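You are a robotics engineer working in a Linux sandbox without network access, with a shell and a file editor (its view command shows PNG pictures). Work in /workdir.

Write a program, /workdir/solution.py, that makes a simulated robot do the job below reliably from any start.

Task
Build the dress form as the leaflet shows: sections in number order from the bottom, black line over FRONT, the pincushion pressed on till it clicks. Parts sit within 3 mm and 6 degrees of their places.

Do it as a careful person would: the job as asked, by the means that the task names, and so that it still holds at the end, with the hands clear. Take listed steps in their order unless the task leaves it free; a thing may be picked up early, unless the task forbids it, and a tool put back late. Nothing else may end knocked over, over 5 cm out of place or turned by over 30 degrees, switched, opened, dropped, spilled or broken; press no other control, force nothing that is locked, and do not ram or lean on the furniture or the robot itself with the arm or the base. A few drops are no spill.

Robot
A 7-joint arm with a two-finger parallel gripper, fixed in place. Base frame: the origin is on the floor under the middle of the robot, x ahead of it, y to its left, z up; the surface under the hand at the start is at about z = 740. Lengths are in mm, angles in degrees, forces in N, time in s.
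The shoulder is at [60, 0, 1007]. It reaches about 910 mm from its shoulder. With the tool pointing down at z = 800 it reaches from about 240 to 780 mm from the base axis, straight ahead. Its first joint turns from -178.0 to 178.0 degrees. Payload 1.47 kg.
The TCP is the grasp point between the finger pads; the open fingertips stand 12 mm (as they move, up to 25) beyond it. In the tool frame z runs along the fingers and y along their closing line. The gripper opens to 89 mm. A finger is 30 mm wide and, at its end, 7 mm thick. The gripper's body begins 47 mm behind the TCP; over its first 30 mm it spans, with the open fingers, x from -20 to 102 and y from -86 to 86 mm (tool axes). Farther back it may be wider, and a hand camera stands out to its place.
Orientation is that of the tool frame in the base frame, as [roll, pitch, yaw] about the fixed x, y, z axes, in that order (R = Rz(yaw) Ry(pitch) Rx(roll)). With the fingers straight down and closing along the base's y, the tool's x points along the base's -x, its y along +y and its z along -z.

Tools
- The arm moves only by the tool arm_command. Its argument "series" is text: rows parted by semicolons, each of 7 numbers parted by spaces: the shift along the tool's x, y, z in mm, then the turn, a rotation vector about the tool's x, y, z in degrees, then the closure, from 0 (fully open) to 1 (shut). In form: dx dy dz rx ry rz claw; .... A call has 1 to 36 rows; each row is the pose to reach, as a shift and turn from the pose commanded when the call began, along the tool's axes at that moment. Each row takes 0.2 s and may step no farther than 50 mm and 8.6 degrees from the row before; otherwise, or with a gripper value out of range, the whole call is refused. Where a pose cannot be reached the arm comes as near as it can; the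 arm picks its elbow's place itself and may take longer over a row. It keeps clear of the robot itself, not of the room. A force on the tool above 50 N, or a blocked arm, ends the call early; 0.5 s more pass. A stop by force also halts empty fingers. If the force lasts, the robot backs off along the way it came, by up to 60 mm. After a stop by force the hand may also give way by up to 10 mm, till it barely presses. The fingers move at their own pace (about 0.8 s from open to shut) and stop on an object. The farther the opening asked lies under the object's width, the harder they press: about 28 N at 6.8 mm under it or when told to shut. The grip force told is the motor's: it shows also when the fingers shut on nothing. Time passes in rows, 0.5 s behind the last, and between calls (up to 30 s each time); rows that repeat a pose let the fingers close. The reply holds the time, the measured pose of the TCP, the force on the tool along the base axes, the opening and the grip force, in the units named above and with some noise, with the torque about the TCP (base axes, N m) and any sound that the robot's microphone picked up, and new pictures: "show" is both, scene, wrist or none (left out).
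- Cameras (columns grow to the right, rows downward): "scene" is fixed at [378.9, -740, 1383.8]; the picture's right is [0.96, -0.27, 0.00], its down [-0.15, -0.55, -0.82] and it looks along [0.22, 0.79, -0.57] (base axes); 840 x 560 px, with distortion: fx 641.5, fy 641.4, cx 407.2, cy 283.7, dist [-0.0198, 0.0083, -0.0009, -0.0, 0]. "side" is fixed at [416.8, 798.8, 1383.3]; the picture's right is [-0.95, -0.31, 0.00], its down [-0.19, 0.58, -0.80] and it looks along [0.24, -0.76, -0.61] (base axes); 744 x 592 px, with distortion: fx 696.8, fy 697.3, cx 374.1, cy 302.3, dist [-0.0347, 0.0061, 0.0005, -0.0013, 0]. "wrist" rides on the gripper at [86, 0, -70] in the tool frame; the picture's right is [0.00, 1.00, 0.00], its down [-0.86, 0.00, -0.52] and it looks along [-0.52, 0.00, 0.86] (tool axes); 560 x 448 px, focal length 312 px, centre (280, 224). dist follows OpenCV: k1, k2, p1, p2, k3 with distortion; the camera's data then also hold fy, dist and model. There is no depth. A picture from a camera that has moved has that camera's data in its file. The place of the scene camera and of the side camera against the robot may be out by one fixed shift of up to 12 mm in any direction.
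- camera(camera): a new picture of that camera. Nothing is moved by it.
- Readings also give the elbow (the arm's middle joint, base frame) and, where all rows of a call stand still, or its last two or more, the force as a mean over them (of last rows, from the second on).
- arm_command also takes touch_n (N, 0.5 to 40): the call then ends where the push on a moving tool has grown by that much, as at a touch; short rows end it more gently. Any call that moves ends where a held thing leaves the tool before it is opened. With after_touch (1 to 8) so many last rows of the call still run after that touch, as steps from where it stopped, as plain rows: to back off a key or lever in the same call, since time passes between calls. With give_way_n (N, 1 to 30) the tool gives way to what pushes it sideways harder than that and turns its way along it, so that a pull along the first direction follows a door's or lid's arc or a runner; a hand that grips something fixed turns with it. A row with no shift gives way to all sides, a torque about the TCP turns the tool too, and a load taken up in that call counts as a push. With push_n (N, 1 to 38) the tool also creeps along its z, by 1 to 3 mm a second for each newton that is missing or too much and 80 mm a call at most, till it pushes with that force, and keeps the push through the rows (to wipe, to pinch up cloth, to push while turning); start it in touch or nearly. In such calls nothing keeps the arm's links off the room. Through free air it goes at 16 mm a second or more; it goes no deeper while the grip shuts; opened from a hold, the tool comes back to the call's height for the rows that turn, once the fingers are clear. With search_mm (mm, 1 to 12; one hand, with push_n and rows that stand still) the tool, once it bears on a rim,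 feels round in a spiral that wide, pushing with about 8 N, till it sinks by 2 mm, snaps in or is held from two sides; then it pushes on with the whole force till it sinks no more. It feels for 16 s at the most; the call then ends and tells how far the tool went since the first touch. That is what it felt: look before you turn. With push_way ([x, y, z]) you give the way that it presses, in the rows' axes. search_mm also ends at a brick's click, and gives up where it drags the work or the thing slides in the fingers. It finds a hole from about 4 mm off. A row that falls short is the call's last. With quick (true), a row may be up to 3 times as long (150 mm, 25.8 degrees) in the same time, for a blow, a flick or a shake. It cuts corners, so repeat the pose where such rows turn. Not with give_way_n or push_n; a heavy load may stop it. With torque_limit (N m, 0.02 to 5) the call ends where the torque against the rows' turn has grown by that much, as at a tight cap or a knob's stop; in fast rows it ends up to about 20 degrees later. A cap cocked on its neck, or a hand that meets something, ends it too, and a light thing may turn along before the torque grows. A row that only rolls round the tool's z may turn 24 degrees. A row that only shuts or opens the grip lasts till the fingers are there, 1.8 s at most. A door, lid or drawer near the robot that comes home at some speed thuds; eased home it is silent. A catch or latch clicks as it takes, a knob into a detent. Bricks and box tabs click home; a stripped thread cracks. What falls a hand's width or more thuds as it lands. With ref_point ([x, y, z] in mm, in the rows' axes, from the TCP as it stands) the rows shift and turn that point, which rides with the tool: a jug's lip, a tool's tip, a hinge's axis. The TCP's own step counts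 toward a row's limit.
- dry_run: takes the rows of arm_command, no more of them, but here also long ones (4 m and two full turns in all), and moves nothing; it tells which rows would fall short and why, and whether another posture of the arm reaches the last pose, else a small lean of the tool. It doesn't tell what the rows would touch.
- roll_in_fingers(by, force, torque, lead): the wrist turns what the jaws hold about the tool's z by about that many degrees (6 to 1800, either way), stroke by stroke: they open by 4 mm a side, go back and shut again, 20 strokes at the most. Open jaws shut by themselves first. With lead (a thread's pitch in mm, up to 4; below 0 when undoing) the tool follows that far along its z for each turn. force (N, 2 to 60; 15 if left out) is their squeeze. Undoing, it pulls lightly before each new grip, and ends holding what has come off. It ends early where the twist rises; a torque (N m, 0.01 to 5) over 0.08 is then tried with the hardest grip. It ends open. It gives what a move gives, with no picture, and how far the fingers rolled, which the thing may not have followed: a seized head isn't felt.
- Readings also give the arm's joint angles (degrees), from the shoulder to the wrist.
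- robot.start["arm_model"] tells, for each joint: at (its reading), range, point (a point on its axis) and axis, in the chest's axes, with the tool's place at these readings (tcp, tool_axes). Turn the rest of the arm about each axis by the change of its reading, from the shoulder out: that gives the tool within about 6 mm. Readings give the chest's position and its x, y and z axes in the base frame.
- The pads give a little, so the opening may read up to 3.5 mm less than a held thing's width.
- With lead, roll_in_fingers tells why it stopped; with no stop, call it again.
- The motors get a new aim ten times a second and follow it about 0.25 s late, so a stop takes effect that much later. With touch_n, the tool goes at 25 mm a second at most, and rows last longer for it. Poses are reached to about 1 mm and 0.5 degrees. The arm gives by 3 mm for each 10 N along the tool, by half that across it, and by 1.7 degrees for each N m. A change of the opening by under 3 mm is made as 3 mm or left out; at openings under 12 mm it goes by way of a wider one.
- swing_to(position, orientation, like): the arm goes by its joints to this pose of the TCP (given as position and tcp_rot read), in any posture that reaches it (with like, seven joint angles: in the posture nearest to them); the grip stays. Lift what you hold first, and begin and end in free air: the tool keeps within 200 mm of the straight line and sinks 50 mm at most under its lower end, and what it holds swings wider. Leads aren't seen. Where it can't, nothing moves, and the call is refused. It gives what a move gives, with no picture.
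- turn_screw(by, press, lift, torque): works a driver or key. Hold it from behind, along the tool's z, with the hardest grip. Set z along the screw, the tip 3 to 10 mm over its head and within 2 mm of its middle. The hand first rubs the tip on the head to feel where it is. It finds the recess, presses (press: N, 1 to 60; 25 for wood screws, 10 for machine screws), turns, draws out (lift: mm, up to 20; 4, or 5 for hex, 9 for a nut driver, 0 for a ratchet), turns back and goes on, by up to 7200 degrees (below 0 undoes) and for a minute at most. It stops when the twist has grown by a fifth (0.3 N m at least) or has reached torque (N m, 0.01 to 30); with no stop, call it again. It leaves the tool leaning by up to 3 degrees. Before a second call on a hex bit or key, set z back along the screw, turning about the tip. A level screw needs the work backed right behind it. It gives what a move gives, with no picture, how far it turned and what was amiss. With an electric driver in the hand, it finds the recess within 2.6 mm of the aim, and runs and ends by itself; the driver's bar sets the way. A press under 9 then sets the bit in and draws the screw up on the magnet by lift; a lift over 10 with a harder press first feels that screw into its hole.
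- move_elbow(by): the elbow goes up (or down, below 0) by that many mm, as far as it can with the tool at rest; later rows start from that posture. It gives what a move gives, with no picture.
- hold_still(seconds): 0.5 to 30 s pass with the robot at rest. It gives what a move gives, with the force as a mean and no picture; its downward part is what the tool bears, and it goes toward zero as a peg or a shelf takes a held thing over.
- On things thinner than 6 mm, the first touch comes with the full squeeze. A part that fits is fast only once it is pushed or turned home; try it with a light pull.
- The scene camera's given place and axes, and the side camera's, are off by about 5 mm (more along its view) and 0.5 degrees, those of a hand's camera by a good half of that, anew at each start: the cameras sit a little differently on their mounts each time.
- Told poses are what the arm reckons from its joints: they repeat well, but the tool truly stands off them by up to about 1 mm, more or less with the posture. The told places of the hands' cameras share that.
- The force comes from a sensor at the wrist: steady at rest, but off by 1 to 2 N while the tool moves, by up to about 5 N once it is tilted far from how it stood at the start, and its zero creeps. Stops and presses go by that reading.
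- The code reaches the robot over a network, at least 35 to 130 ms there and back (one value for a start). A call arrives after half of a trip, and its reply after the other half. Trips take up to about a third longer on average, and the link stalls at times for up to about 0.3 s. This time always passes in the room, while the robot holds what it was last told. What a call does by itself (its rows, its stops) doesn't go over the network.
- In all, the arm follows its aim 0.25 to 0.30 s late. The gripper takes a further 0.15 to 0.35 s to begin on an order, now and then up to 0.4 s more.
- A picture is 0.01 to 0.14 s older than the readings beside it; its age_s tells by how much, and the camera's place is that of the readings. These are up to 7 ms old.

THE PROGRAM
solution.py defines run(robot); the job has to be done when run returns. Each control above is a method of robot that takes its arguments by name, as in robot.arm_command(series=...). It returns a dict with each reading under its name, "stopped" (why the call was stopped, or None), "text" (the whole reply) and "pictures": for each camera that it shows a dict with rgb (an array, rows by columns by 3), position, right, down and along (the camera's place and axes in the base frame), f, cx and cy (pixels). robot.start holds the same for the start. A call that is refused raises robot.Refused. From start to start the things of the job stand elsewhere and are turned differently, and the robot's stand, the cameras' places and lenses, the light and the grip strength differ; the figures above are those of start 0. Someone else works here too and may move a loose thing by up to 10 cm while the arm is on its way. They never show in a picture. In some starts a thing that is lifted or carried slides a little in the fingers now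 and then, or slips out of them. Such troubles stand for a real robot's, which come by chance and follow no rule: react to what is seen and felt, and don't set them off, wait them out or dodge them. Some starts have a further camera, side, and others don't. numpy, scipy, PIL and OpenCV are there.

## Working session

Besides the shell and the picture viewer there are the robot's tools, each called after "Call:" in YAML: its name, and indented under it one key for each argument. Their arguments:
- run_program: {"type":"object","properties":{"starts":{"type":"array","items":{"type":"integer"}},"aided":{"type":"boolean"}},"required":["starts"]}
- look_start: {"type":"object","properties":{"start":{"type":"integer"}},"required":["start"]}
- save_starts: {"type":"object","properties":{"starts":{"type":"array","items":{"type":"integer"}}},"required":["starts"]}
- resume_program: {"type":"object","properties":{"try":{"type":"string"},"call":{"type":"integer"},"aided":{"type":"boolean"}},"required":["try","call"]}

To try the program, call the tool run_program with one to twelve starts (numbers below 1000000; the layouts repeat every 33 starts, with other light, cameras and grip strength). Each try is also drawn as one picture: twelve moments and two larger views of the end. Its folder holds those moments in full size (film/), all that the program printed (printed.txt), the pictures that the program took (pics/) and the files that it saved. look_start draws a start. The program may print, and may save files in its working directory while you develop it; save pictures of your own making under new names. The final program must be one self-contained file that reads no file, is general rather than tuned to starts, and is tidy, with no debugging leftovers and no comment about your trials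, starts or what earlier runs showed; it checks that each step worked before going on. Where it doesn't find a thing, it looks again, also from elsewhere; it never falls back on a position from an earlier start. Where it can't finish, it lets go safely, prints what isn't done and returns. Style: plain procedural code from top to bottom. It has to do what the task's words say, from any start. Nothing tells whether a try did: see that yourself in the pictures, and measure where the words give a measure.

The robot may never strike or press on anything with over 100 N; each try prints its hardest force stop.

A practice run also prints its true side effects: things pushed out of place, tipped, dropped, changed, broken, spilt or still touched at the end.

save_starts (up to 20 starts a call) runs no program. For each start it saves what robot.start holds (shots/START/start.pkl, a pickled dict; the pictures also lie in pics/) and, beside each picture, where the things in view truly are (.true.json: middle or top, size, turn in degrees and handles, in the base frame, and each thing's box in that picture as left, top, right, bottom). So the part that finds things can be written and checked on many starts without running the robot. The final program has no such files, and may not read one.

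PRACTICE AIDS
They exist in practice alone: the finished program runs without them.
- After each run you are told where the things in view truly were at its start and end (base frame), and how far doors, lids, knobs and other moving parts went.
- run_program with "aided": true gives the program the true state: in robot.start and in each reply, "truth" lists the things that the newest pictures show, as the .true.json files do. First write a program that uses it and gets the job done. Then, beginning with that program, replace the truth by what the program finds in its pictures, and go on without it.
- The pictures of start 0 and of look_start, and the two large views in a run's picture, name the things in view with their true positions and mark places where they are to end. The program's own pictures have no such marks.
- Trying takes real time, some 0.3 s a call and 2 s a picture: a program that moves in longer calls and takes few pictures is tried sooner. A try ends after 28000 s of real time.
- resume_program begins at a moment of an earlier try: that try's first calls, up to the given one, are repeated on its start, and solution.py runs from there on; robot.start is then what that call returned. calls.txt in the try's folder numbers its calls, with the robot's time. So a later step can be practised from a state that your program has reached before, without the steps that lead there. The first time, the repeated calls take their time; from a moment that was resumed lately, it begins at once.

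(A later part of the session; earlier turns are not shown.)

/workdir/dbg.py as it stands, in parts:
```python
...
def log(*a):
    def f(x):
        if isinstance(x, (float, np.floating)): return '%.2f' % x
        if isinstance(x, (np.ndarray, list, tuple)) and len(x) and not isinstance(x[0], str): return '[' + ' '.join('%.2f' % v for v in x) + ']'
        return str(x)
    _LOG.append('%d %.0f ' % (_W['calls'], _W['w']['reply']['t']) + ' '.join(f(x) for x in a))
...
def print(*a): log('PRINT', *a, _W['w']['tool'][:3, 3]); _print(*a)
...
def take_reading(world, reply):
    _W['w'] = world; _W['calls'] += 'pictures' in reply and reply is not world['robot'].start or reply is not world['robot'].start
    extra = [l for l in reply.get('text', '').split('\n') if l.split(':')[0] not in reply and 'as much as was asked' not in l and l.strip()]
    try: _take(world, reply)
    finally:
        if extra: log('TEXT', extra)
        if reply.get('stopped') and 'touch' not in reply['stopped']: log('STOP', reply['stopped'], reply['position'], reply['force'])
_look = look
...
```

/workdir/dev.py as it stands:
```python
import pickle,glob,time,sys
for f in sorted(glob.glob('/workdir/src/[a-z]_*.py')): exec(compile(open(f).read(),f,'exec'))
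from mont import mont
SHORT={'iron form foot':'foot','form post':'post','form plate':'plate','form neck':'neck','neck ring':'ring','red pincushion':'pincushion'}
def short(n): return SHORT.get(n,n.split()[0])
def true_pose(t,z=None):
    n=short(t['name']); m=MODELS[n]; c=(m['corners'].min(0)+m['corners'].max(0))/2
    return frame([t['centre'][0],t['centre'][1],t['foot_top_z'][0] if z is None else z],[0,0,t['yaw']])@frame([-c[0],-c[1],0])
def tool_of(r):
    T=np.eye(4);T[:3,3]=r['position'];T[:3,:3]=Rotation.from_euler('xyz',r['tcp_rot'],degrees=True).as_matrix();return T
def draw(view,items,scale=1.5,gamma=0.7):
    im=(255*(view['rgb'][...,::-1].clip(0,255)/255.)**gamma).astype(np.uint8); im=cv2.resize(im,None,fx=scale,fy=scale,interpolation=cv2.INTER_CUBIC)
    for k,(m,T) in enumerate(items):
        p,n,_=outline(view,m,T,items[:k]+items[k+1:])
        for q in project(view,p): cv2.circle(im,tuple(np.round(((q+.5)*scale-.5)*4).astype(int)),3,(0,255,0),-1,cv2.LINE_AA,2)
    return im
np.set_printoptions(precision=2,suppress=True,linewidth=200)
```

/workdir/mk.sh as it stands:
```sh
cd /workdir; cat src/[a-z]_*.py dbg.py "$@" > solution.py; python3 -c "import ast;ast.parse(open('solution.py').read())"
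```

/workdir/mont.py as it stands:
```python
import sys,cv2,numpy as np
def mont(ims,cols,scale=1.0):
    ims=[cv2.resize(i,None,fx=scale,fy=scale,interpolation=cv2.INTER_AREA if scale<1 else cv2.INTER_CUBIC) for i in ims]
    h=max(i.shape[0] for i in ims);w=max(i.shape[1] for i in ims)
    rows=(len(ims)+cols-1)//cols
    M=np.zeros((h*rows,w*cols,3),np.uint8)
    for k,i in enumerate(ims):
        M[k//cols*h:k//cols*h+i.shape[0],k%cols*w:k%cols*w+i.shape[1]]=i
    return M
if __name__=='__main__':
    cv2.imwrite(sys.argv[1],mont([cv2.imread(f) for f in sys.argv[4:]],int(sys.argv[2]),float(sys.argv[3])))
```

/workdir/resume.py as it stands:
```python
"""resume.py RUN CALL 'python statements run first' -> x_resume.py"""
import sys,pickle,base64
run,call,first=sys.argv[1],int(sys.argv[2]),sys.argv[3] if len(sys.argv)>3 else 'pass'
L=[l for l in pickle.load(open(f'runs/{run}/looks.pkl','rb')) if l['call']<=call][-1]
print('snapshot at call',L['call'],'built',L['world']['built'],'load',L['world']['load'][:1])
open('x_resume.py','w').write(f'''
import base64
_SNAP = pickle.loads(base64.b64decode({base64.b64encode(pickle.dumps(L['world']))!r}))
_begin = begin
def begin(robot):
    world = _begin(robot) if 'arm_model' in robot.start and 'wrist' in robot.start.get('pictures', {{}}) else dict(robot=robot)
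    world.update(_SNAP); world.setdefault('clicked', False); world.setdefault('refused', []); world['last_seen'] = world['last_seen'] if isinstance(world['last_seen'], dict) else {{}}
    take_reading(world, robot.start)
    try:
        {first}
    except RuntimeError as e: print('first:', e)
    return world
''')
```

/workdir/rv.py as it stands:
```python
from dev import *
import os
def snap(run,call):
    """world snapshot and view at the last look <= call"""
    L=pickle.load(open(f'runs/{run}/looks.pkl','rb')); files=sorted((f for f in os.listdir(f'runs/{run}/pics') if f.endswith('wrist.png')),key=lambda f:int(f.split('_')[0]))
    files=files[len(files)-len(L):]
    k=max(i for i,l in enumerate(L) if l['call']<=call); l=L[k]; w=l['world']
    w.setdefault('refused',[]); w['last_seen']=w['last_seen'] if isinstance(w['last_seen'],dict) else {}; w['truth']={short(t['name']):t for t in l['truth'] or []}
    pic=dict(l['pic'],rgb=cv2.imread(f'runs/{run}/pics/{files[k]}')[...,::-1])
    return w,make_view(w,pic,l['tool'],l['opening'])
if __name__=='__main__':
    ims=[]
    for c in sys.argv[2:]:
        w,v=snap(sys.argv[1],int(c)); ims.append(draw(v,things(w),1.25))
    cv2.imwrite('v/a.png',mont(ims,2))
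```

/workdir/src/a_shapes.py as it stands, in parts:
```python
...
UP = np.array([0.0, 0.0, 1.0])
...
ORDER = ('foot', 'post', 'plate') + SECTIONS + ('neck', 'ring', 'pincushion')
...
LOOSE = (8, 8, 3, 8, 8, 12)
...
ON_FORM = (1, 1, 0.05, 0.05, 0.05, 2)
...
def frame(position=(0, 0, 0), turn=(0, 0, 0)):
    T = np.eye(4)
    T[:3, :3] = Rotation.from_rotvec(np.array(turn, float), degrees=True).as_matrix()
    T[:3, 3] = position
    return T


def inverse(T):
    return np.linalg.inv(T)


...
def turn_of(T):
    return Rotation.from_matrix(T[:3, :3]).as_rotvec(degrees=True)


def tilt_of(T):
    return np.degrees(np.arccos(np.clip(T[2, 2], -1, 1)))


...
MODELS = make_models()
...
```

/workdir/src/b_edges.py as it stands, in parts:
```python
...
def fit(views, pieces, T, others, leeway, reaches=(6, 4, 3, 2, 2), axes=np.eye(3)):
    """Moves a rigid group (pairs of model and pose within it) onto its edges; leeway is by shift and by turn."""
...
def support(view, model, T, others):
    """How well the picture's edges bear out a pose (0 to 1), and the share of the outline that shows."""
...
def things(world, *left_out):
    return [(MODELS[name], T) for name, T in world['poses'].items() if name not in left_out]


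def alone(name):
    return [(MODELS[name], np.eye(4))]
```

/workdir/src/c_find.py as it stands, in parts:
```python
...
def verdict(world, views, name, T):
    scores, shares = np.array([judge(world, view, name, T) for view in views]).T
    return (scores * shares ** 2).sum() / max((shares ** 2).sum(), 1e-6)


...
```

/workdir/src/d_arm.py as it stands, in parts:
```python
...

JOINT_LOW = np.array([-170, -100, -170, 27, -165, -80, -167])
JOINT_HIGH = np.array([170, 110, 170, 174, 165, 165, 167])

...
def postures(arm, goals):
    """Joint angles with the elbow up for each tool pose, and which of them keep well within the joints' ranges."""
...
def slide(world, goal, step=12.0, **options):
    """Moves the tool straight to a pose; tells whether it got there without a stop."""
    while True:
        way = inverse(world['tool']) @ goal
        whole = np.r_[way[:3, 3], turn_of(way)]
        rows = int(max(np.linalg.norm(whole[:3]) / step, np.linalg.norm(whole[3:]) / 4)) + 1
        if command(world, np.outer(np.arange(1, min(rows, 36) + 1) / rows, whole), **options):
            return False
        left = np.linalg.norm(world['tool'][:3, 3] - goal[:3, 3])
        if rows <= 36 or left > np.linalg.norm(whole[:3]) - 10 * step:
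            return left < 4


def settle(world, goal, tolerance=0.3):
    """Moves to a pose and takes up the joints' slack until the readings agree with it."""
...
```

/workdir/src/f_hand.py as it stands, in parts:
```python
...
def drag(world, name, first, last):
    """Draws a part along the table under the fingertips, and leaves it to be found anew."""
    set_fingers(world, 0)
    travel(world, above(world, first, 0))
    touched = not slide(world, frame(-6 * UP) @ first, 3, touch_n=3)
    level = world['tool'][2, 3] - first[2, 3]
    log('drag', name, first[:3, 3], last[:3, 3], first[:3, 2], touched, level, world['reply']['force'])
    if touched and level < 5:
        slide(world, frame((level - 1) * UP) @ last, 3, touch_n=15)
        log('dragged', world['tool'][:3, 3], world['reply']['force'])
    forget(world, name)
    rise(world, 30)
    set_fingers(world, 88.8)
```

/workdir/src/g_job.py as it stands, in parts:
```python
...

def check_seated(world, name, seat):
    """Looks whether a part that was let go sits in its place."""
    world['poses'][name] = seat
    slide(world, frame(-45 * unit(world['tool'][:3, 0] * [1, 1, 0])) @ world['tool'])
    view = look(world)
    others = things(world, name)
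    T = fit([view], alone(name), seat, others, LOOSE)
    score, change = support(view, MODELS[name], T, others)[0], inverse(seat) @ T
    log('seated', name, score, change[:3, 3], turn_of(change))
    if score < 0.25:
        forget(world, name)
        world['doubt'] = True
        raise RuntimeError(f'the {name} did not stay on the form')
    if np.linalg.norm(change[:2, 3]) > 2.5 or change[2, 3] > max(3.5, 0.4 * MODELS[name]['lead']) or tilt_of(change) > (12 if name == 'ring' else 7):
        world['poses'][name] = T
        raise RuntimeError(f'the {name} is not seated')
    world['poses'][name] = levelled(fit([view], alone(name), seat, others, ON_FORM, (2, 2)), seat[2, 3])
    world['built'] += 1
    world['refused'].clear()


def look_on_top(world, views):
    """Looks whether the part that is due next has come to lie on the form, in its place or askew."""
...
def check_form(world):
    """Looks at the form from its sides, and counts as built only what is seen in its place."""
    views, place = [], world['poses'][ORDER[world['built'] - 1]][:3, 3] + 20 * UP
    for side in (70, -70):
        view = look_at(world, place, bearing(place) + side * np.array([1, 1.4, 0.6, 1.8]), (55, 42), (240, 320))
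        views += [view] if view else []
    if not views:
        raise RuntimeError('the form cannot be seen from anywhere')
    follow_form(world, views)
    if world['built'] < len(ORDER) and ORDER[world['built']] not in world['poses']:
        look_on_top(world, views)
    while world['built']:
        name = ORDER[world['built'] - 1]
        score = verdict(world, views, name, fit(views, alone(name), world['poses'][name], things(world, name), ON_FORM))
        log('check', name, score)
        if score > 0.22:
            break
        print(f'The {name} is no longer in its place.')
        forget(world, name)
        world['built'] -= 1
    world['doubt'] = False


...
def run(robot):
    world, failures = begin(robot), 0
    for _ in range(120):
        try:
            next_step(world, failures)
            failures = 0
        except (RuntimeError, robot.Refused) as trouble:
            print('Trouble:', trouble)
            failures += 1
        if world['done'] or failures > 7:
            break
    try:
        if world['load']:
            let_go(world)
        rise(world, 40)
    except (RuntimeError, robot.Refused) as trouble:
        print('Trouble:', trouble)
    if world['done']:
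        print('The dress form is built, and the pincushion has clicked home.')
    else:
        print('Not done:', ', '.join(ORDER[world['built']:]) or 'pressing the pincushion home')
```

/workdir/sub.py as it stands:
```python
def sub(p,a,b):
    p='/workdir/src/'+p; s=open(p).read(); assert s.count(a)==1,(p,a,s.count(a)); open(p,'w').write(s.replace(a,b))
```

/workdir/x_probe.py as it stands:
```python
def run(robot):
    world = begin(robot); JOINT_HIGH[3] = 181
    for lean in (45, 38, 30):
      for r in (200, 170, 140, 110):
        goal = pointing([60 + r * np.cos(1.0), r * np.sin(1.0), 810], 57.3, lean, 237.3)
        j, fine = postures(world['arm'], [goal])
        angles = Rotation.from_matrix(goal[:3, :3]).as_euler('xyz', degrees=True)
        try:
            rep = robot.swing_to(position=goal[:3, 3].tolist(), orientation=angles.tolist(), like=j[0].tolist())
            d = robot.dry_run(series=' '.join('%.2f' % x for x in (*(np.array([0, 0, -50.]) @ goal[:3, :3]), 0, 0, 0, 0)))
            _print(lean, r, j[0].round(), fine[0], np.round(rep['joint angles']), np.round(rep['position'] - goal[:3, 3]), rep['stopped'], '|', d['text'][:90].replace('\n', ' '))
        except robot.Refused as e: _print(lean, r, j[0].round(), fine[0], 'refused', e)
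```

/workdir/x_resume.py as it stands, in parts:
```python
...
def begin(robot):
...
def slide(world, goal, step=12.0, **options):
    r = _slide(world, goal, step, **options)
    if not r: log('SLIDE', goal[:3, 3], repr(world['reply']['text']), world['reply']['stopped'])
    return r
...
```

```bash
cd /workdir; grep -h "SLIDE\|STOP" runs/022*/log.txt | cut -c1-1200 | head -3
```

```text
27 142 SLIDE [162.43 38.62 771.01] "t: 142.3\nposition: [162.3, 38.4, 786.4]\ntcp_rot: [179.9, 31.9, 0.0]\nforce: [0.1, 0.3, 0.2]\nmoment: [0.0, 0.0, 0.01]\ngripper_width: 88.9\nfinger_force: 0.1\njoint angles: [10.2, -22.2, 0.3, 173.2, 6.3, 60.6, 5.7]\nelbow: [-1.1, -11.2, 1298.0]\nout of reach, approached as far as the arm can: row 12 (row 12: the arm would meet the robot's body; short by 6.0 mm and 0.0 degrees)\njoints allow a turn about the tool's z of: [0.0, -60.0]\nchest position: [0.0, -0.1, 1006.9]\nchest axes: [[1.0, 0.0, 0.0], [0.0, 1.0, 0.0], [0.0, 0.0, 1.0]]" None
```

```bash
cd /workdir; python3 - <<'EOF'
from sub import sub
sub('d_arm.py',"JOINT_HIGH = np.array([170, 110, 170, 174,","JOINT_HIGH = np.array([170, 110, 170, 171,")
sub('d_arm.py',"JOINT_LOW = np.array([-170, -100,","JOINT_LOW = np.array([-170, -36,")
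sub('d_arm.py',"""        if rows <= 36 or left > np.linalg.norm(whole[:3]) - 10 * step:
            return left < 4
""","""        if rows <= 36 or left > np.linalg.norm(whole[:3]) - 10 * step:
            if left > 4 and 'out of reach' in world['reply']['text']:
                world['refused'].append(postures(world['arm'], goal)[0][0])
            return left < 4
""")
EOF
python3 resume.py 016_start16 60 "pass"; cat >> x_resume.py <<'EOF'

_next = next_step
def next_step(world, failures):
    if world['built'] > 2: raise KeyError('enough')
    _next(world, failures)
EOF
sh mk.sh x_resume.py
```

```text
snapshot at call 60 built 1 load ()
```

Call:
resume_program:
  try: "016_start16"
  call: 60
  aided: true

```text
start 16: the program ran to its end; ended at 452 s after 225 calls; force stops 0; side effects: none; picture: runs/023_start16/film.png
truly, at the start (base frame, mm): iron form foot middle [540.0, -20.0, 755.0], turned -90.0 degrees; form post middle [530.0, 122.0, 774.0], turned 9.0 degrees; form plate middle [361.0, 131.0, 753.0], turned 19.0 degrees; seat section middle [614.0, -147.0, 751.0], turned -85.0 degrees; hip section middle [622.0, 262.0, 751.0], turned -93.0 degrees; haunch section middle [433.0, -317.0, 751.0], turned -3.0 degrees; belly section middle [608.0, 96.0, 751.0], turned -90.0 degrees; waist section middle [720.0, -149.0, 751.0], turned -86.0 degrees; midriff section middle [443.0, -138.0, 751.0], turned -47.0 degrees; rib section middle [728.0, 265.0, 751.0], turned 32.0 degrees; bust section middle [715.0, -291.0, 751.0], turned -76.0 degrees; chest section middle [496.0, 213.0, 751.0], turned 80.0 degrees; shoulder section middle [724.0, 150.0, 751.0], turned -86.0 degrees; form neck middle [676.0, -395.0, 759.0],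 turned 23.0 degrees; neck ring middle [433.0, -13.0, 744.0], turned -15.0 degrees; red pincushion middle [632.0, -51.0, 754.0], turned -168.0 degrees
truly, at the end (base frame, mm): iron form foot middle [540.0, -20.0, 755.0], turned -90.0 degrees; form post middle [540.0, -20.0, 786.0], turned -90.0 degrees; form plate middle [540.0, -20.0, 819.0], turned -90.0 degrees; seat section middle [614.0, -147.0, 751.0], turned -85.0 degrees; hip section middle [622.0, 262.0, 751.0], turned -93.0 degrees; haunch section middle [433.0, -317.0, 751.0], turned -3.0 degrees; belly section middle [608.0, 96.0, 751.0], turned -90.0 degrees; waist section middle [720.0, -149.0, 751.0], turned -86.0 degrees; midriff section middle [443.0, -138.0, 751.0], turned -47.0 degrees; rib section middle [728.0, 265.0, 751.0], turned 32.0 degrees; bust section middle [715.0, -291.0, 751.0], turned -76.0 degrees; chest section middle [496.0, 213.0, 751.0], turned 80.0 degrees; shoulder section middle [724.0, 150.0, 751.0], turned -86.0 degrees; form neck middle [676.0, -395.0, 759.0], turned 23.0 degrees; neck ring middle [520.0, -220.0, 744.0], turned -35.0 degrees; red pincushion middle [580.0, -300.0, 754.0], turned 169.0 degrees
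Trouble: the plate has shifted in the fingers
Trouble: the plate slipped out of the fingers
The plate is not where it was.
Trouble: the plate has been moved
Trouble: something is in the way under the plate
Trouble: the plate cannot be made out in the fingers
The plate is not where it was.
Trouble: the plate has been moved
Traceback (most recent call last):
  File "solution.py", line 1672, in run
    try: _run(robot)
         ~~~~^^^^^^^
  File "solution.py", line 1612, in run
    next_step(world, failures)
    ~~~~~~~~~^^^^^^^^^^^^^^^^^
  File "solution.py", line 1691, in next_step
    if world['built'] > 2: raise KeyError('enough')
                           ^^^^^^^^^^^^^^^^^^^^^^^^
KeyError: 'enough'

built 3 cpu 24
```

```bash
cd /workdir; cat runs/023*/log.txt | cut -c1-200 | head -50
```

```text
5 110 form foot 0.80 [0.37 -0.22] -0.22 [0.37 -0.23] -0.21
5 110 check foot 0.79
8 117 aside plate
15 129 grasp plate 126.81 [170.47 38.38 758.98] [-0.59 0.00 -0.81] -0.59 77.77 607.14
25 146 STOP stopped in row 1: the arm was blocked (arm near the robot's body); the commanded pose is now the measured one [163.70 38.80 768.20] [0.10 -0.30 -0.10]
26 147 load plate 0.57 [0.17 -0.23 0.09] [0.91 0.48 1.22]
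26 147 rest plate [364.19 190.80 771.47] 116.97 46.30
29 151 load plate 0.91 [-4.63 0.01 5.61] [-1.24 -37.19 -2.79]
29 151 PRINT Trouble: the plate has shifted in the fingers [363.80 185.60 862.70]
30 152 load plate 0.96 [0.01 -0.09 0.03] [0.00 0.02 -0.01]
30 152 rest plate [411.48 325.69 760.87] 80.15 46.00
33 156 load plate 0.91 [0.17 -0.03 -0.24] [0.18 -0.01 0.05]
34 157 STOP stopped in row 6: the held thing left the tool; the commanded pose is now the measured one [412.20 325.30 835.30] [0.10 -0.10 -0.10]
34 157 PRINT Trouble: the plate slipped out of the fingers [412.20 325.30 835.30]
40 165 form foot 0.82 [-0.11 0.19] 0.15 [-0.12 0.18] 0.15
40 165 check foot 0.79
43 169 aside plate
46 174 PRINT The plate is not where it was. [470.50 289.20 892.90]
46 174 PRINT Trouble: the plate has been moved [470.50 289.20 892.90]
51 183 aside plate
58 194 grasp plate 75.95 [453.03 343.35 759.22] [-0.25 -0.11 -0.96] -0.28 77.63 29.07
77 221 load plate 0.76 [-0.00 -0.60 0.59] [-0.08 -0.19 0.32]
77 221 rest plate [454.53 358.24 748.53] 26.22 34.00
82 227 load plate 0.87 [-0.15 -0.04 -0.48] [-0.19 -0.01 0.12]
84 232 STOP stopped in row 2: the force on the tool changed by as much as was asked; the commanded pose now lies on the row's line, as far along as the tool got [458.20 358.80 767.10] [-0.30 0.30 0.50
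84 232 PRINT Trouble: something is in the way under the plate [458.20 358.80 767.10]
86 235 load plate 0.19 [-14.93 0.96 8.72] [1.24 23.72 -6.52]
86 235 PRINT Trouble: the plate cannot be made out in the fingers [457.90 358.20 841.00]
90 248 STOP stopped in row 36: the force on the tool changed by as much as was asked; the commanded pose now lies on the row's line, as far along as the tool got [459.80 359.60 769.20] [0.20 0.40 0.20
95 254 aside ring
98 260 grasp ring 0.00 [432.85 -12.40 739.74] [0.00 0.00 -1.00] 0.00 32.40 -8.84
119 288 load ring 0.83 [0.17 -0.31 -0.38] [-0.29 -0.81 -0.10]
119 288 rest ring [520.00 -220.00 739.74] 0.00 0.86
121 292 load ring 0.80 [-0.15 0.19 0.35] [0.08 0.49 0.01]
123 298 STOP stopped in row 7: the force on the tool changed by as much as was asked; the commanded pose now lies on the row's line, as far along as the tool got [520.60 -220.40 766.60] [-0.50 1.20 0.
127 304 aside pincushion
129 307 grasp pincushion 0.00 [632.01 -50.47 739.74] [0.00 0.00 -1.00] 0.00 33.80 -13.58
144 329 load pincushion 0.81 [0.69 -0.19 -0.20] [-0.05 -0.12 -0.36]
144 329 rest pincushion [580.00 -300.00 739.74] 0.00 0.52
146 333 load pincushion 0.81 [-0.22 -0.01 -0.12] [0.07 -0.22 -0.54]
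148 339 STOP stopped in row 8: the force on the tool changed by as much as was asked; the commanded pose now lies on the row's line, as far along as the tool got [579.50 -299.90 766.80] [-0.40 0.60 0.
170 370 load post 0.69 [-0.24 -0.32 -0.04] [-0.40 -0.28 -0.05]
172 373 load post 0.70 [0.02 -0.37 1.85] [0.42 -0.10 0.01]
172 373 form foot 0.93 [-0.41 -0.07] 0.03 [-0.41 -0.07] 0.04
174 376 load post 0.74 [0.62 -0.02 0.01] [0.04 0.09 0.02]
181 386 STOP stopped in row 20: the force on the tool changed by as much as was asked; the commanded pose now lies on the row's line, as far along as the tool got [539.90 -19.50 811.60] [-0.70 0.60 0.
181 386 mate 0.39 [0.41 -0.34] [-0.30 0.40 0.40]
185 392 seated post 0.92 [0.08 0.58 1.55] [-0.18 -0.14 0.22]
193 405 TRUEMOVE form plate [436.00 343.00 753.00] [388.00 278.00 753.00] [78.00 50.00 26.00]
193 405 PRINT The plate is not where it was. [436.40 344.10 809.80]
```

```bash
cd /workdir; sed -i "s/'touch' not in reply\['stopped'\]/'as was asked' not in reply['stopped']/" dbg.py; python3 resume.py 018_start38 697 "pass"; sh mk.sh x_resume.py
```

```text
snapshot at call 697 built 9 load ()
```

Call:
resume_program:
  try: "018_start38"
  call: 697
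  aided: true

```text
start 38: the program ran to its end; ended at 1520 s after 361 calls; force stops 0; side effects: none; picture: runs/024_start38/film.png
truly, at the start (base frame, mm): iron form foot middle [473.0, -76.0, 755.0], turned -31.0 degrees; form post middle [710.0, 6.0, 774.0], turned 10.0 degrees; form plate middle [382.0, 98.0, 753.0], turned 23.0 degrees; seat section middle [607.0, -219.0, 751.0], turned -75.0 degrees; hip section middle [624.0, 258.0, 751.0], turned -85.0 degrees; haunch section middle [394.0, -289.0, 751.0], turned 38.0 degrees; belly section middle [577.0, 83.0, 751.0], turned -48.0 degrees; waist section middle [713.0, -210.0, 751.0], turned -64.0 degrees; midriff section middle [498.0, -201.0, 751.0], turned -96.0 degrees; rib section middle [749.0, 231.0, 751.0], turned -79.0 degrees; bust section middle [534.0, -316.0, 751.0], turned -8.0 degrees; chest section middle [486.0, 83.0, 751.0], turned -95.0 degrees; shoulder section middle [668.0, 137.0, 751.0], turned -89.0 degrees; form neck middle [744.0, -307.0, 759.0], turned 120.0 degrees; neck ring middle [626.0, -34.0, 744.0], turned -111.0 degrees; red pincushion middle [727.0, -61.0, 754.0], turned 118.0 degrees
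truly, at the end (base frame, mm): iron form foot middle [473.0, -76.0, 755.0], turned -31.0 degrees; form post middle [473.0, -76.0, 786.0], turned 58.0 degrees; form plate middle [473.0, -76.0, 819.0], turned -32.0 degrees; seat section middle [474.0, -74.0, 837.0], turned -32.0 degrees; hip section middle [474.0, -74.0, 854.0], turned -32.0 degrees; haunch section middle [474.0, -74.0, 871.0], turned -32.0 degrees; belly section middle [473.0, -75.0, 888.0], turned -32.0 degrees; waist section middle [473.0, -76.0, 905.0], turned -32.0 degrees; midriff section middle [472.0, -77.0, 922.0], turned -32.0 degrees; rib section middle [471.0, -80.0, 939.0], turned -32.0 degrees; bust section middle [471.0, -79.0, 956.0], turned -32.0 degrees; chest section middle [472.0, -78.0, 973.0], turned -32.0 degrees; shoulder section middle [473.0, -76.0, 990.0], turned -31.0 degrees; form neck middle [473.0, -75.0, 1014.0], turned -31.0 degrees; neck ring middle [473.0, -75.0, 1020.0], turned 55.0 degrees; red pincushion middle [473.0, -75.0, 1038.0], turned -131.0 degrees
The dress form is built, and the pincushion has clicked home.
built 16 cpu 43
```

```bash
cd /workdir; python3 resume.py 017_start15 878 "pass"; sh mk.sh x_resume.py
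```

```text
snapshot at call 878 built 12 load ()
```

Call:
resume_program:
  try: "017_start15"
  call: 878
  aided: true

```text
start 15: the program ran to its end; ended at 4896 s after 1552 calls; force stops 0; side effects: none; picture: runs/025_start15/film.png
truly, at the start (base frame, mm): iron form foot middle [609.0, -3.0, 755.0], turned -179.0 degrees; form post middle [698.0, -105.0, 774.0], turned -176.0 degrees; form plate middle [427.0, 176.0, 753.0], turned 153.0 degrees; seat section middle [605.0, -132.0, 751.0], turned -77.0 degrees; hip section middle [624.0, 340.0, 751.0], turned -103.0 degrees; haunch section middle [405.0, -148.0, 751.0], turned -71.0 degrees; belly section middle [532.0, 120.0, 751.0], turned -73.0 degrees; waist section middle [696.0, -227.0, 751.0], turned 70.0 degrees; midriff section middle [488.0, -122.0, 751.0], turned -95.0 degrees; rib section middle [769.0, 297.0, 751.0], turned -57.0 degrees; bust section middle [600.0, -275.0, 751.0], turned -108.0 degrees; chest section middle [517.0, 315.0, 751.0], turned -89.0 degrees; shoulder section middle [631.0, 191.0, 751.0], turned -101.0 degrees; form neck middle [724.0, -36.0, 759.0], turned 140.0 degrees; neck ring middle [429.0, 37.0, 744.0], turned 151.0 degrees; red pincushion middle [742.0, 117.0, 754.0], turned 76.0 degrees
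truly, at the end (base frame, mm): iron form foot middle [609.0, -3.0, 755.0], turned -179.0 degrees; form post middle [609.0, -3.0, 786.0], turned 1.0 degrees; form plate middle [609.0, -3.0, 819.0], turned -180.0 degrees; seat section middle [609.0, -5.0, 837.0], turned -179.0 degrees; hip section middle [609.0, -6.0, 854.0], turned -180.0 degrees; haunch section middle [609.0, -6.0, 871.0], turned -180.0 degrees; belly section middle [609.0, -5.0, 888.0], turned -179.0 degrees; waist section middle [609.0, -3.0, 905.0], turned -179.0 degrees; midriff section middle [609.0, -2.0, 922.0], turned -179.0 degrees; rib section middle [609.0, 1.0, 939.0], turned -179.0 degrees; bust section middle [609.0, 0.0, 956.0], turned -179.0 degrees; chest section middle [609.0, -1.0, 973.0], turned -179.0 degrees; shoulder section middle [186.0, -97.0, 751.0], turned 90.0 degrees; form neck middle [559.0, -175.0, 759.0], turned -19.0 degrees; neck ring middle [429.0, 37.0, 744.0], turned 151.0 degrees; red pincushion middle [402.0, 360.0, 754.0], turned 22.0 degrees
Not done: shoulder, neck, ring, pincushion
built 12 cpu 361
```

```bash
cd /workdir; python3 resume.py 017_start18 1027 "pass"; sh mk.sh x_resume.py
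```

```text
snapshot at call 1027 built 13 load ()
```

Call:
resume_program:
  try: "017_start18"
  call: 1027
  aided: true

```text
start 18: the program ran to its end; ended at 11847 s after 6206 calls; force stops 0; side effects: form chest is still touched; picture: runs/026_start18/film.png
truly, at the start (base frame, mm): iron form foot middle [403.0, 39.0, 755.0], turned -102.0 degrees; form post middle [723.0, 12.0, 774.0], turned -86.0 degrees; form plate middle [478.0, 258.0, 753.0], turned -163.0 degrees; seat section middle [634.0, 4.0, 751.0], turned -81.0 degrees; hip section middle [628.0, 369.0, 751.0], turned -87.0 degrees; haunch section middle [420.0, -184.0, 751.0], turned -90.0 degrees; belly section middle [545.0, 135.0, 751.0], turned 132.0 degrees; waist section middle [688.0, -136.0, 751.0], turned 95.0 degrees; midriff section middle [524.0, -94.0, 751.0], turned -131.0 degrees; rib section middle [723.0, 379.0, 751.0], turned -66.0 degrees; bust section middle [609.0, -146.0, 751.0], turned -93.0 degrees; chest section middle [486.0, 378.0, 751.0], turned 164.0 degrees; shoulder section middle [699.0, 219.0, 751.0], turned -92.0 degrees; form neck middle [709.0, -204.0, 759.0], turned -164.0 degrees; neck ring middle [454.0, 176.0, 744.0], turned 160.0 degrees; red pincushion middle [715.0, 90.0, 754.0], turned -115.0 degrees
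truly, at the end (base frame, mm): iron form foot middle [403.0, 39.0, 755.0], turned -102.0 degrees; form post middle [403.0, 39.0, 786.0], turned -102.0 degrees; form plate middle [403.0, 39.0, 819.0], turned -102.0 degrees; seat section middle [405.0, 39.0, 837.0], turned -102.0 degrees; hip section middle [405.0, 39.0, 854.0], turned -102.0 degrees; haunch section middle [404.0, 35.0, 876.0], turned -98.0 degrees; belly section middle [399.0, -201.0, 751.0], turned 154.0 degrees; waist section middle [732.0, 144.0, 752.0], turned 107.0 degrees; midriff section middle [519.0, -140.0, 751.0], turned -130.0 degrees; rib section middle [491.0, 141.0, 767.0], turned -80.0 degrees; bust section middle [660.0, -140.0, 751.0], turned -89.0 degrees; chest section middle [9.0, 151.0, 751.0], turned 169.0 degrees; shoulder section middle [756.0, -111.0, 752.0], turned 71.0 degrees; form neck middle [324.0, -83.0, 753.0], turned -79.0 degrees; neck ring middle [360.0, 220.0, 744.0], turned 172.0 degrees; red pincushion middle [620.0, 240.0, 754.0], turned -99.0 degrees
The shoulder is no longer in its place.
The chest is no longer in its place.
The bust is no longer in its place.
The rib is no longer in its place.
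The midriff is no longer in its place.
The waist is no longer in its place.
The belly is no longer in its place.
The pincushion is not where it was.
The neck is not where it was.
The belly is not where it was.
Trouble: the belly has been moved
The belly is not where it was.
Trouble: the belly has been moved
The belly is not where it was.
Trouble: the belly has been moved
Trouble: the form is not as it was
Trouble: the form is not as it was
Trouble: the form is not as it was
Trouble: the form is not as it was
Trouble: the form is not as it was
Trouble: the form is not as it was
Trouble: the form is not as it was
Trouble: the form is not as it was
Trouble: the form is not as it was
Trouble: the form is not as it was
Trouble: the form is not as it was
Trouble: the form is not as it was
Trouble: the form is not as it was
Trouble: the form is not as it was
Trouble: the form is not as it was
Trouble: the form is not as it was
Trouble: the form is not as it was
Trouble: the form is not as it was
Trouble: the form is not as it was
Trouble: the form is not as it was
Trouble: the form is not as it was
Trouble: the form is not as it was
Trouble: the form is not as it was
Trouble: the form is not as it was
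Trouble: the form is not as it was
Trouble: the form is not as it was
Trouble: the form is not as it was
Trouble: the form is not as it was
Trouble: the form is not as it was
Trouble: the form is not as it was
Trouble: the form is not as it was
Trouble: the form is not as it was
Trouble: the form is not as it was
Trouble: the form is not as it was
Trouble: the form is not as it was
Trouble: the form is not as it was
Trouble: the form is not as it was
Trouble: the form is not as it was
Not done: belly, waist, midriff, rib, bust, chest, shoulder, neck, ring, pincushion
built 6 cpu 1140
```

```bash
cd /workdir; head -12 runs/025*/log.txt | cut -c1-200; echo; head -12 runs/026*/log.txt | cut -c1-220; sed -n '1027,1045p' runs/026_start18/calls.txt | tr '\n' ';'; python3 - <<'EOF'
from rv import *
L=pickle.load(open('runs/026_start18/looks.pkl','rb'))
for l in L[:6]: print(l['call'],l['tool'][:3,3].round(),l['tool'][:3,2].round(2),l['world']['joints'],[ (short(t['name']),t['centre']) for t in l['truth'] or [] if short(t['name']) in('shoulder','neck')])
EOF
```

```text
5 1310 form chest 0.59 [0.19 0.13] -0.49 [0.12 0.20] -0.24
5 1310 ontop shoulder [0.20 0.05 0.20] False
5 1310 check chest 0.56
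9 1338 aside shoulder
15 1355 drag shoulder [188.57 -100.70 784.69] [240.53 -130.70 784.69] [-0.64 0.31 -0.71] True -0.49 [0.70 -0.90 -0.30]
16 1360 dragged [240.50 -129.90 783.40] [0.60 -0.60 -0.30]
22 1368 aside shoulder
28 1386 drag shoulder [188.20 -100.89 784.68] [240.16 -130.89 784.68] [-0.63 0.31 -0.71] True -0.48 [1.10 -0.50 0.80]
29 1391 dragged [239.70 -131.60 783.50] [0.70 -0.70 0.00]
35 1399 aside shoulder
41 1416 drag shoulder [188.20 -100.72 784.68] [240.17 -130.72 784.68] [-0.64 0.31 -0.71] True -0.08 [0.80 -0.60 0.60]
42 1421 dragged [239.90 -131.00 783.50] [0.30 -0.90 -0.10]

5 1490 form shoulder 0.03 [0.18 0.24] 0.09 [-0.39 0.36] 0.04
5 1490 ontop neck [0.00 0.00 0.00] False
5 1490 check shoulder 0.00
5 1490 PRINT The shoulder is no longer in its place. [440.70 -39.40 1123.50]
5 1490 check chest 0.00
5 1490 PRINT The chest is no longer in its place. [440.70 -39.40 1123.50]
5 1490 check bust 0.01
5 1490 PRINT The bust is no longer in its place. [440.70 -39.40 1123.50]
5 1490 check rib 0.02
5 1490 PRINT The rib is no longer in its place. [440.70 -39.40 1123.50]
5 1490 check midriff 0.06
5 1490 PRINT The midriff is no longer in its place. [440.70 -39.40 1123.50]
1027 1484.5 s arm_command;1028 1485.3 s swing_to;1029 1486.1 s arm_command;1030 1487.8 s swing_to;1031 1489.4 s swing_to;1032 1490.2 s arm_command;1033 1503.0 s swing_to;1034 1504.7 s swing_to;1035 1505.5 s arm_command;1036 1508.2 s swing_to;1037 1508.9 s arm_command;1038 1511.5 s swing_to;1039 1512.2 s arm_command;1040 1514.1 s swing_to;1041 1515.2 s swing_to;1042 1515.9 s arm_command;1043 1519.2 s swing_to;1044 1521.5 s swing_to;1045 1522.2 s arm_command;2 [ 425.  123. 1124.] [-0.13 -0.52 -0.85] [ 26.5   0.3   7.   92.4 -22.5 110.7 -45.5] [('shoulder', [756.0, -111.0, 752.0]), ('neck', [324.0, -83.0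, 753.0])]
5 [ 441.  -39. 1124.] [-0.23  0.48 -0.85] [ -1.8  -0.8 -19.1  93.7  22.6 110.   47.1] [('shoulder', [756.0, -111.0, 752.0]), ('neck', [324.0, -83.0, 753.0])]
8 [368.  98. 973.] [-0.01 -0.03 -1.  ] [ 18.8 -28.1  -0.1 142.1  -1.7  67.2 -48.8] [('shoulder', [756.0, -111.0, 752.0]), ('neck', [324.0, -83.0, 753.0])]
10 [356.  44. 972.] [-0.02 -0.03 -1.  ] [  9.8 -33.5  -0.1 146.   -1.8  68.7 -49.7] [('shoulder', [756.0, -111.0, 752.0]), ('neck', [324.0, -83.0, 753.0])]
12 [529.   0. 978.] [ 0.22  0.   -0.97] [ -0.6  -9.5   0.6 129.3   0.2  47.1  -0.3] [('shoulder', [756.0, -111.0, 752.0]), ('neck', [324.0, -83.0, 753.0])]
15 [374. 226. 973.] [-0.03 -0.02 -1.  ] [ 34.  -14.4   1.6 130.6   0.5  65.9   4.2] [('shoulder', [756.0, -111.0, 752.0]), ('neck', [324.0, -83.0, 753.0])]
```

```bash
cd /workdir; ls runs/026_start18/film | head -4; python3 - <<'EOF'
from rv import *
import os
L=pickle.load(open('runs/017_start18/looks.pkl','rb'))
for l in L:
    if 1020<l['call']<1031: print(l['call'],[ (short(t['name']),t['centre']) for t in l['truth'] or [] if short(t['name']) in('shoulder','neck','belly')])
f=sorted(os.listdir('runs/026_start18/pics'),key=lambda f:int(f.split('_')[0])); print(f[:4],len(f))
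fs=sorted(glob.glob('runs/026_start18/film/*'))
ims=[cv2.imread(x) for x in fs[:2]]+[cv2.imread('runs/026_start18/pics/'+x) for x in f if x.endswith('png')][:2]
cv2.imwrite('v/a.png',mont([cv2.resize(i,(560,400)) for i in ims],2))
EOF
```

```text
00_0s.png
01_169s.png
02_630s.png
03_1180s.png
1027 [('belly', [404.0, 39.0, 888.0]), ('shoulder', [403.0, 39.0, 990.0]), ('neck', [91.0, 94.0, 759.0])]
1030 [('belly', [404.0, 39.0, 888.0]), ('shoulder', [403.0, 39.0, 990.0]), ('neck', [91.0, 94.0, 759.0])]
['1092_wrist.json', '1092_wrist.png', '1094_wrist.json', '1094_wrist.png'] 3988
```

View /workdir/v/a.png

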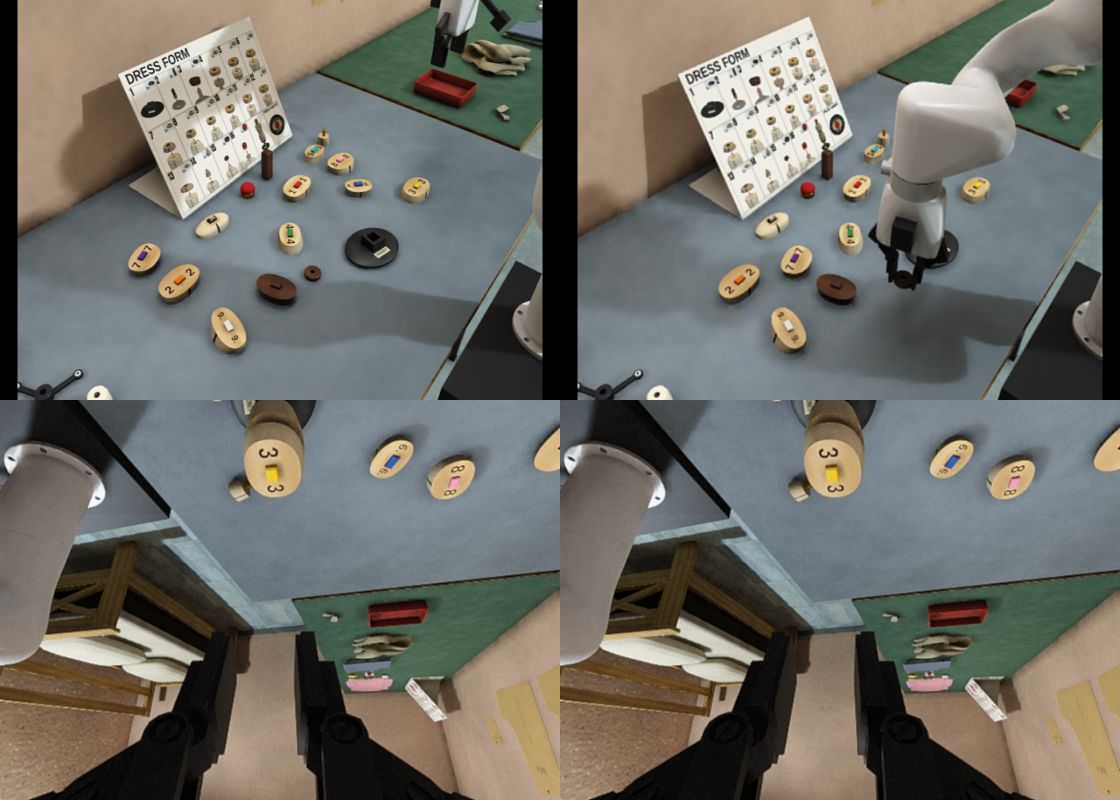

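```bash
cd /workdir; python3 - <<'EOF'
from sub import sub
sub('f_hand.py',"""        slide(world, frame((level - 1) * UP) @ last, 3, touch_n=15)
""","""        slide(world, frame(level * UP) @ last, 3, push_n=6, push_way=(-first[2, :3]).tolist())
""")
sub('g_job.py',"""def check_seated(world, name, seat):""","""def sits_in(seat, name, T):
    change = inverse(seat) @ T
    return (np.linalg.norm(change[:2, 3]) < 2.5 and change[2, 3] < max(3.5, 0.4 * MODELS[name]['lead'])
            and tilt_of(change) < (12 if name == 'ring' else 7))


def check_seated(world, name, seat):""")
sub('g_job.py',"""    score, change = support(view, MODELS[name], T, others)[0], inverse(seat) @ T
    log('seated', name, score, change[:3, 3], turn_of(change))
""","""    score = support(view, MODELS[name], T, others)[0]
    log('seated', name, score, (inverse(seat) @ T)[:3, 3], turn_of(inverse(seat) @ T))
""")
sub('g_job.py',"""    if np.linalg.norm(change[:2, 3]) > 2.5 or change[2, 3] > max(3.5, 0.4 * MODELS[name]['lead']) or tilt_of(change) > (12 if name == 'ring' else 7):
""","""    if not sits_in(seat, name, T):
""")
EOF
python3 - <<'EOF'
from rv import *
import dev
dev.log=lambda *a:print('  ',*a)
L=pickle.load(open('runs/026_start18/looks.pkl','rb'))
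print(open('runs/026_start18/log.txt').read().count('check haunch'))
EOF
grep -n "check haunch" -B3 runs/026*/log.txt | sed -n '1,12p' | cut -c1-120; grep -h " check " runs/01[6-9]*/log.txt | awk '{print $4,$5}' | sort -k2 -n | awk '{printf "%s:%s ", $1,$2}' | cut -c1-900
```

```text
38
14-5 1490 PRINT The waist is no longer in its place. [440.70 -39.40 1123.50]
15-5 1490 check belly 0.17
16-5 1490 PRINT The belly is no longer in its place. [440.70 -39.40 1123.50]
17:5 1490 check haunch 0.27
--
58-1019 3256 rest belly [399.19 -199.41 740.59] 0.00 1.00
59-1021 3259 load belly 0.91 [-0.02 0.36 -0.33] [0.14 -0.04 0.24]
60-1033 3279 form haunch 0.27 [-0.49 0.12] 0.10 [-0.42 -0.24] -0.83
61:1033 3279 check haunch 0.22
--
67-1163 3490 rest belly [399.20 -199.40 740.59] 0.00 1.34
68-1165 3494 load belly 0.91 [0.40 0.22 0.10] [0.08 0.00 0.29]
shoulder:0.45 shoulder:0.47 shoulder:0.47 chest:0.49 chest:0.50 shoulder:0.50 chest:0.52 shoulder:0.52 belly:0.56 bust:0.57 rib:0.57 neck:0.59 belly:0.60 chest:0.60 hip:0.60 ring:0.60 midriff:0.61 hip:0.63 shoulder:0.63 chest:0.64 haunch:0.64 waist:0.64 belly:0.65 foot:0.65 haunch:0.65 post:0.65 waist:0.65 foot:0.66 hip:0.66 neck:0.66 rib:0.66 seat:0.66 belly:0.67 chest:0.67 haunch:0.67 foot:0.68 foot:0.68 foot:0.69 haunch:0.70 haunch:0.70 midriff:0.70 foot:0.71 foot:0.72 foot:0.72 haunch:0.72 post:0.72 post:0.72 foot:0.73 foot:0.73 foot:0.74 foot:0.74 plate:0.74 seat:0.74 seat:0.74 foot:0.75 haunch:0.75 bust:0.76 foot:0.76 foot:0.76 foot:0.76 plate:0.76 seat:0.76 foot:0.77 foot:0.77 foot:0.78 foot:0.78 foot:0.79 seat:0.79 seat:0.79 foot:0.80 foot:0.80 foot:0.81 foot:0.81 foot:0.81 foot:0.81 foot:0.82 foot:0.82 post:0.82 foot:0.83 seat:0.83 foot:0.84 foot:0.85 foot:0.85 foot:0.86 
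```

```bash
cd /workdir; cat > t20.py <<'EOF'
from rv import *
import re
for d in sorted(glob.glob('runs/01[6-9]*')+glob.glob('runs/026*')):
    lines=[l for l in open(d+'/log.txt').read().split('\n') if ' check ' in l]
    if not lines: continue
    L=pickle.load(open(d+'/looks.pkl','rb')); calls=[l['call'] for l in L]; out=[]
    for l in lines[:9] if '026' in d else lines[::2]:
        c,_,_,name,sc=l.split(); i=calls.index(int(c))
        w,v=snap(d[5:],calls[i]); _,v0=snap(d[5:],calls[i-1]); views=[v0,v]
        if '026' in d:
            for n in ORDER[ORDER.index(name)+1:w['built']]: w['poses'].pop(n)
        seat=w['poses'][name]; T=fit(views,alone(name),seat,things(w,name),LOOSE,(8,6,4,3,2,2)); ch=inverse(seat)@T
        s=verdict(w,views,name,T); ok=sits_in(seat,name,T)
        out.append((name,sc,round(s,2),ok,ch[:3,3].round(1),round(tilt_of(ch),1)))
    print(d[5:],len(out),'min',min(o[2] for o in out),'maxshift',np.abs([o[4] for o in out]).max(0),'tilt',max(o[5] for o in out),[o for o in out if not o[3] or o[2]<0.4])
EOF
python3 t20.py | sed 's/np.float64//g; s/np.False_/F/g; s/array//g' | cut -c1-700
```

```text
016_start12 1 min 0.72 maxshift [0.  0.4 0.2] tilt 0.5 []
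016_start16 1 min 0.76 maxshift [0.2 0.1 0.1] tilt 0.2 []
017_start15 4 min 0.73 maxshift [0.7 0.4 1.1] tilt 0.3 []
017_start17 6 min 0.01 maxshift [2.1 2.2 1.5] tilt 8.8 [('foot', '0.82', (0.01), np.True_, ([ 1. ,  0.2, -0.4]), (1.3)), ('seat', '0.79', (0.05), F, ([ 2.1, -2.2, -0.4]), (7.1)), ('hip', '0.66', (0.18), F, ([-1. ,  0.1,  0.1]), (8.5)), ('midriff', '0.61', (0.09), np.True_, ([-0.5,  0.2,  1.5]), (3.4)), ('shoulder', '0.47', (0.14), F, ([-1.8,  0.3, -0.9]), (8.8)), ('neck', '0.59', (0.29), np.True_, ([ 0.7,  0.1, -0.5]), (1.8))]
017_start18 4 min 0.62 maxshift [0.4 0.3 0.7] tilt 1.0 []
017_start33 1 min 0.82 maxshift [0.2 0.  0.2] tilt 0.2 []
017_start34 1 min 0.81 maxshift [0.3 0.2 0.3] tilt 0.0 []
017_start35 5 min 0.1 maxshift [0.6 4.1 0.6] tilt 4.6 [('post', '0.65', (0.21), F, ([ 0.6,  4.1, -0.2]), (3.4)), ('haunch', '0.64', (0.1), np.True_, ([ 0.5,  1.5, -0.4]), (4.6))]
018_start36 4 min 0.73 maxshift [0.6 0.5 0.9] tilt 0.9 []
018_start37 2 min 0.81 maxshift [0.1 0.4 0.3] tilt 0.6 []
018_start38 3 min 0.14 maxshift [0.5 6.2 4.6] tilt 5.5 [('foot', '0.74', (0.14), F, ([ 0.3, -6.2, -4.6]), (5.5))]
018_start39 3 min 0.82 maxshift [0.5 0.5 0.2] tilt 0.4 []
018_start40 3 min 0.81 maxshift [0.3 0.3 0.3] tilt 0.1 []
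018_start41 4 min 0.67 maxshift [0.4 0.9 0.9] tilt 0.5 []
019_start43 1 min 0.86 maxshift [0.  0.2 0. ] tilt 0.2 []
019_start44 2 min 0.76 maxshift [0.  0.4 0.5] tilt 0.2 []
019_start45 1 min 0.85 maxshift [0.2 0.3 0.2] tilt 0.2 []
026_start18 9 min 0.0 maxshift [4.2 5.7 4.1] tilt 7.4 [('shoulder', '0.00', (0.0), F, ([ 3.2, -5.7,  0.6]), (7.4)), ('chest', '0.00', (0.0), F, ([-2. , -1.6, -0. ]), (5.3)), ('bust', '0.01', (0.01), np.True_, ([ 1.2, -0.4, -0.4]), (2.6)), ('rib', '0.02', (0.02), np.True_, ([-0.1,  0.6,  0.3]), (1.7)), ('midriff', '0.06', (0.07), F, ([ 4.2,  0.2, -1.2]), (5.8)), ('waist', '0.11', (0.14), np.True_, ([1.3, 1.4, 0.4]), (3.9)), ('belly', '0.17', (0.27), np.True_, ([ 0.9,  1.1, -4.1]), (2.8)), ('haunch', '0.27', (0.44), F, ([1.8, 0.1, 4.1]), (3.0)), ('haunch', '0.22', (0.33), np.True_, ([ 1.6, -0.4,  1.8]), (2.1))]
```

```bash
cd /workdir; python3 - <<'EOF'
from sub import sub
sub('g_job.py',"""    if world['built'] < len(ORDER) and ORDER[world['built']] not in world['poses']:
        look_on_top(world, views)
    while world['built']:
        name = ORDER[world['built'] - 1]
        score = verdict(world, views, name, fit(views, alone(name), world['poses'][name], things(world, name), ON_FORM))
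        log('check', name, score)
        if score > 0.22:
            break
""","""    while world['built']:
        if world['built'] < len(ORDER) and ORDER[world['built']] not in world['poses']:
            look_on_top(world, views)
        name = ORDER[world['built'] - 1]
        T = fit(views, alone(name), world['poses'][name], things(world, name), ON_FORM)
        log('check', name, verdict(world, views, name, T))
        if verdict(world, views, name, T) > 0.33:
            break
""")
sub('g_job.py',"""    world, failures = begin(robot), 0
    for _ in range(120):
        try:
            next_step(world, failures)
            failures = 0
        except (RuntimeError, robot.Refused) as trouble:
            print('Trouble:', trouble)
            failures += 1
        if world['done'] or failures > 7:
            break
""","""    world = begin(robot)
    failures = idle = highest = 0
    while not world['done'] and failures < 8 and idle < 40:
        try:
            next_step(world, failures)
            failures = 0
        except (RuntimeError, robot.Refused) as trouble:
            print('Trouble:', trouble)
            failures += 1
        idle, highest = (0, world['built']) if world['built'] > highest else (idle + 1, highest)
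""")
s=open('rv.py').read()
s=s.replace("""    files=files[len(files)-len(L):]
""","").replace("""    pic=dict(l['pic'],rgb=cv2.imread(f'runs/{run}/pics/{files[k]}')[...,::-1])""","""    if run not in _P: _P[run]=np.array([json.load(open(f'runs/{run}/pics/{f[:-3]}json'))['position'] for f in files],float)
    d=np.linalg.norm(_P[run]-l['pic']['position'],axis=1)+1e-4*np.abs(np.arange(len(files))-(k+len(files)-len(L)))
    pic=dict(l['pic'],rgb=cv2.imread(f'runs/{run}/pics/{files[d.argmin()]}')[...,::-1])""").replace("import os","import os,json\n_P={}")
open('rv.py','w').write(s)
EOF
python3 t20.py | sed 's/np.float64//g; s/np.False_/F/g; s/array//g' | cut -c1-100 | grep "17 \|35 \|38 "; python3 resume.py 017_start15 878 "pass"; sh mk.sh x_resume.py
```

```text
017_start17 6 min 0.62 maxshift [0.4 0.2 0.8] tilt 0.5 []
017_start35 5 min 0.57 maxshift [0.2 0.8 0.6] tilt 1.0 []
018_start38 3 min 0.76 maxshift [0.5 0.3 0.3] tilt 0.4 []
snapshot at call 878 built 12 load ()
```

Call:
resume_program:
  try: "017_start15"
  call: 878
  aided: true

```text
start 15: the program ran to its end; ended at 1641 s after 228 calls; force stops 0; side effects: none; picture: runs/027_start15/film.png
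truly, at the start (base frame, mm): iron form foot middle [609.0, -3.0, 755.0], turned -179.0 degrees; form post middle [698.0, -105.0, 774.0], turned -176.0 degrees; form plate middle [427.0, 176.0, 753.0], turned 153.0 degrees; seat section middle [605.0, -132.0, 751.0], turned -77.0 degrees; hip section middle [624.0, 340.0, 751.0], turned -103.0 degrees; haunch section middle [405.0, -148.0, 751.0], turned -71.0 degrees; belly section middle [532.0, 120.0, 751.0], turned -73.0 degrees; waist section middle [696.0, -227.0, 751.0], turned 70.0 degrees; midriff section middle [488.0, -122.0, 751.0], turned -95.0 degrees; rib section middle [769.0, 297.0, 751.0], turned -57.0 degrees; bust section middle [600.0, -275.0, 751.0], turned -108.0 degrees; chest section middle [517.0, 315.0, 751.0], turned -89.0 degrees; shoulder section middle [631.0, 191.0, 751.0], turned -101.0 degrees; form neck middle [724.0, -36.0, 759.0], turned 140.0 degrees; neck ring middle [429.0, 37.0, 744.0], turned 151.0 degrees; red pincushion middle [742.0, 117.0, 754.0], turned 76.0 degrees
truly, at the end (base frame, mm): iron form foot middle [609.0, -3.0, 755.0], turned -179.0 degrees; form post middle [609.0, -3.0, 786.0], turned 1.0 degrees; form plate middle [609.0, -3.0, 819.0], turned -179.0 degrees; seat section middle [609.0, -5.0, 837.0], turned -179.0 degrees; hip section middle [609.0, -6.0, 854.0], turned -180.0 degrees; haunch section middle [609.0, -6.0, 871.0], turned -179.0 degrees; belly section middle [609.0, -5.0, 888.0], turned -179.0 degrees; waist section middle [609.0, -3.0, 905.0], turned -179.0 degrees; midriff section middle [609.0, -1.0, 922.0], turned -179.0 degrees; rib section middle [609.0, 2.0, 939.0], turned -179.0 degrees; bust section middle [609.0, 1.0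, 956.0], turned -179.0 degrees; chest section middle [608.0, 0.0, 973.0], turned -179.0 degrees; shoulder section middle [608.0, -3.0, 990.0], turned -179.0 degrees; form neck middle [609.0, -3.0, 1014.0], turned -179.0 degrees; neck ring middle [609.0, -3.0, 1020.0], turned -32.0 degrees; red pincushion middle [609.0, -3.0, 1038.0], turned -98.0 degrees
The dress form is built, and the pincushion has clicked home.
built 16 cpu 31
```

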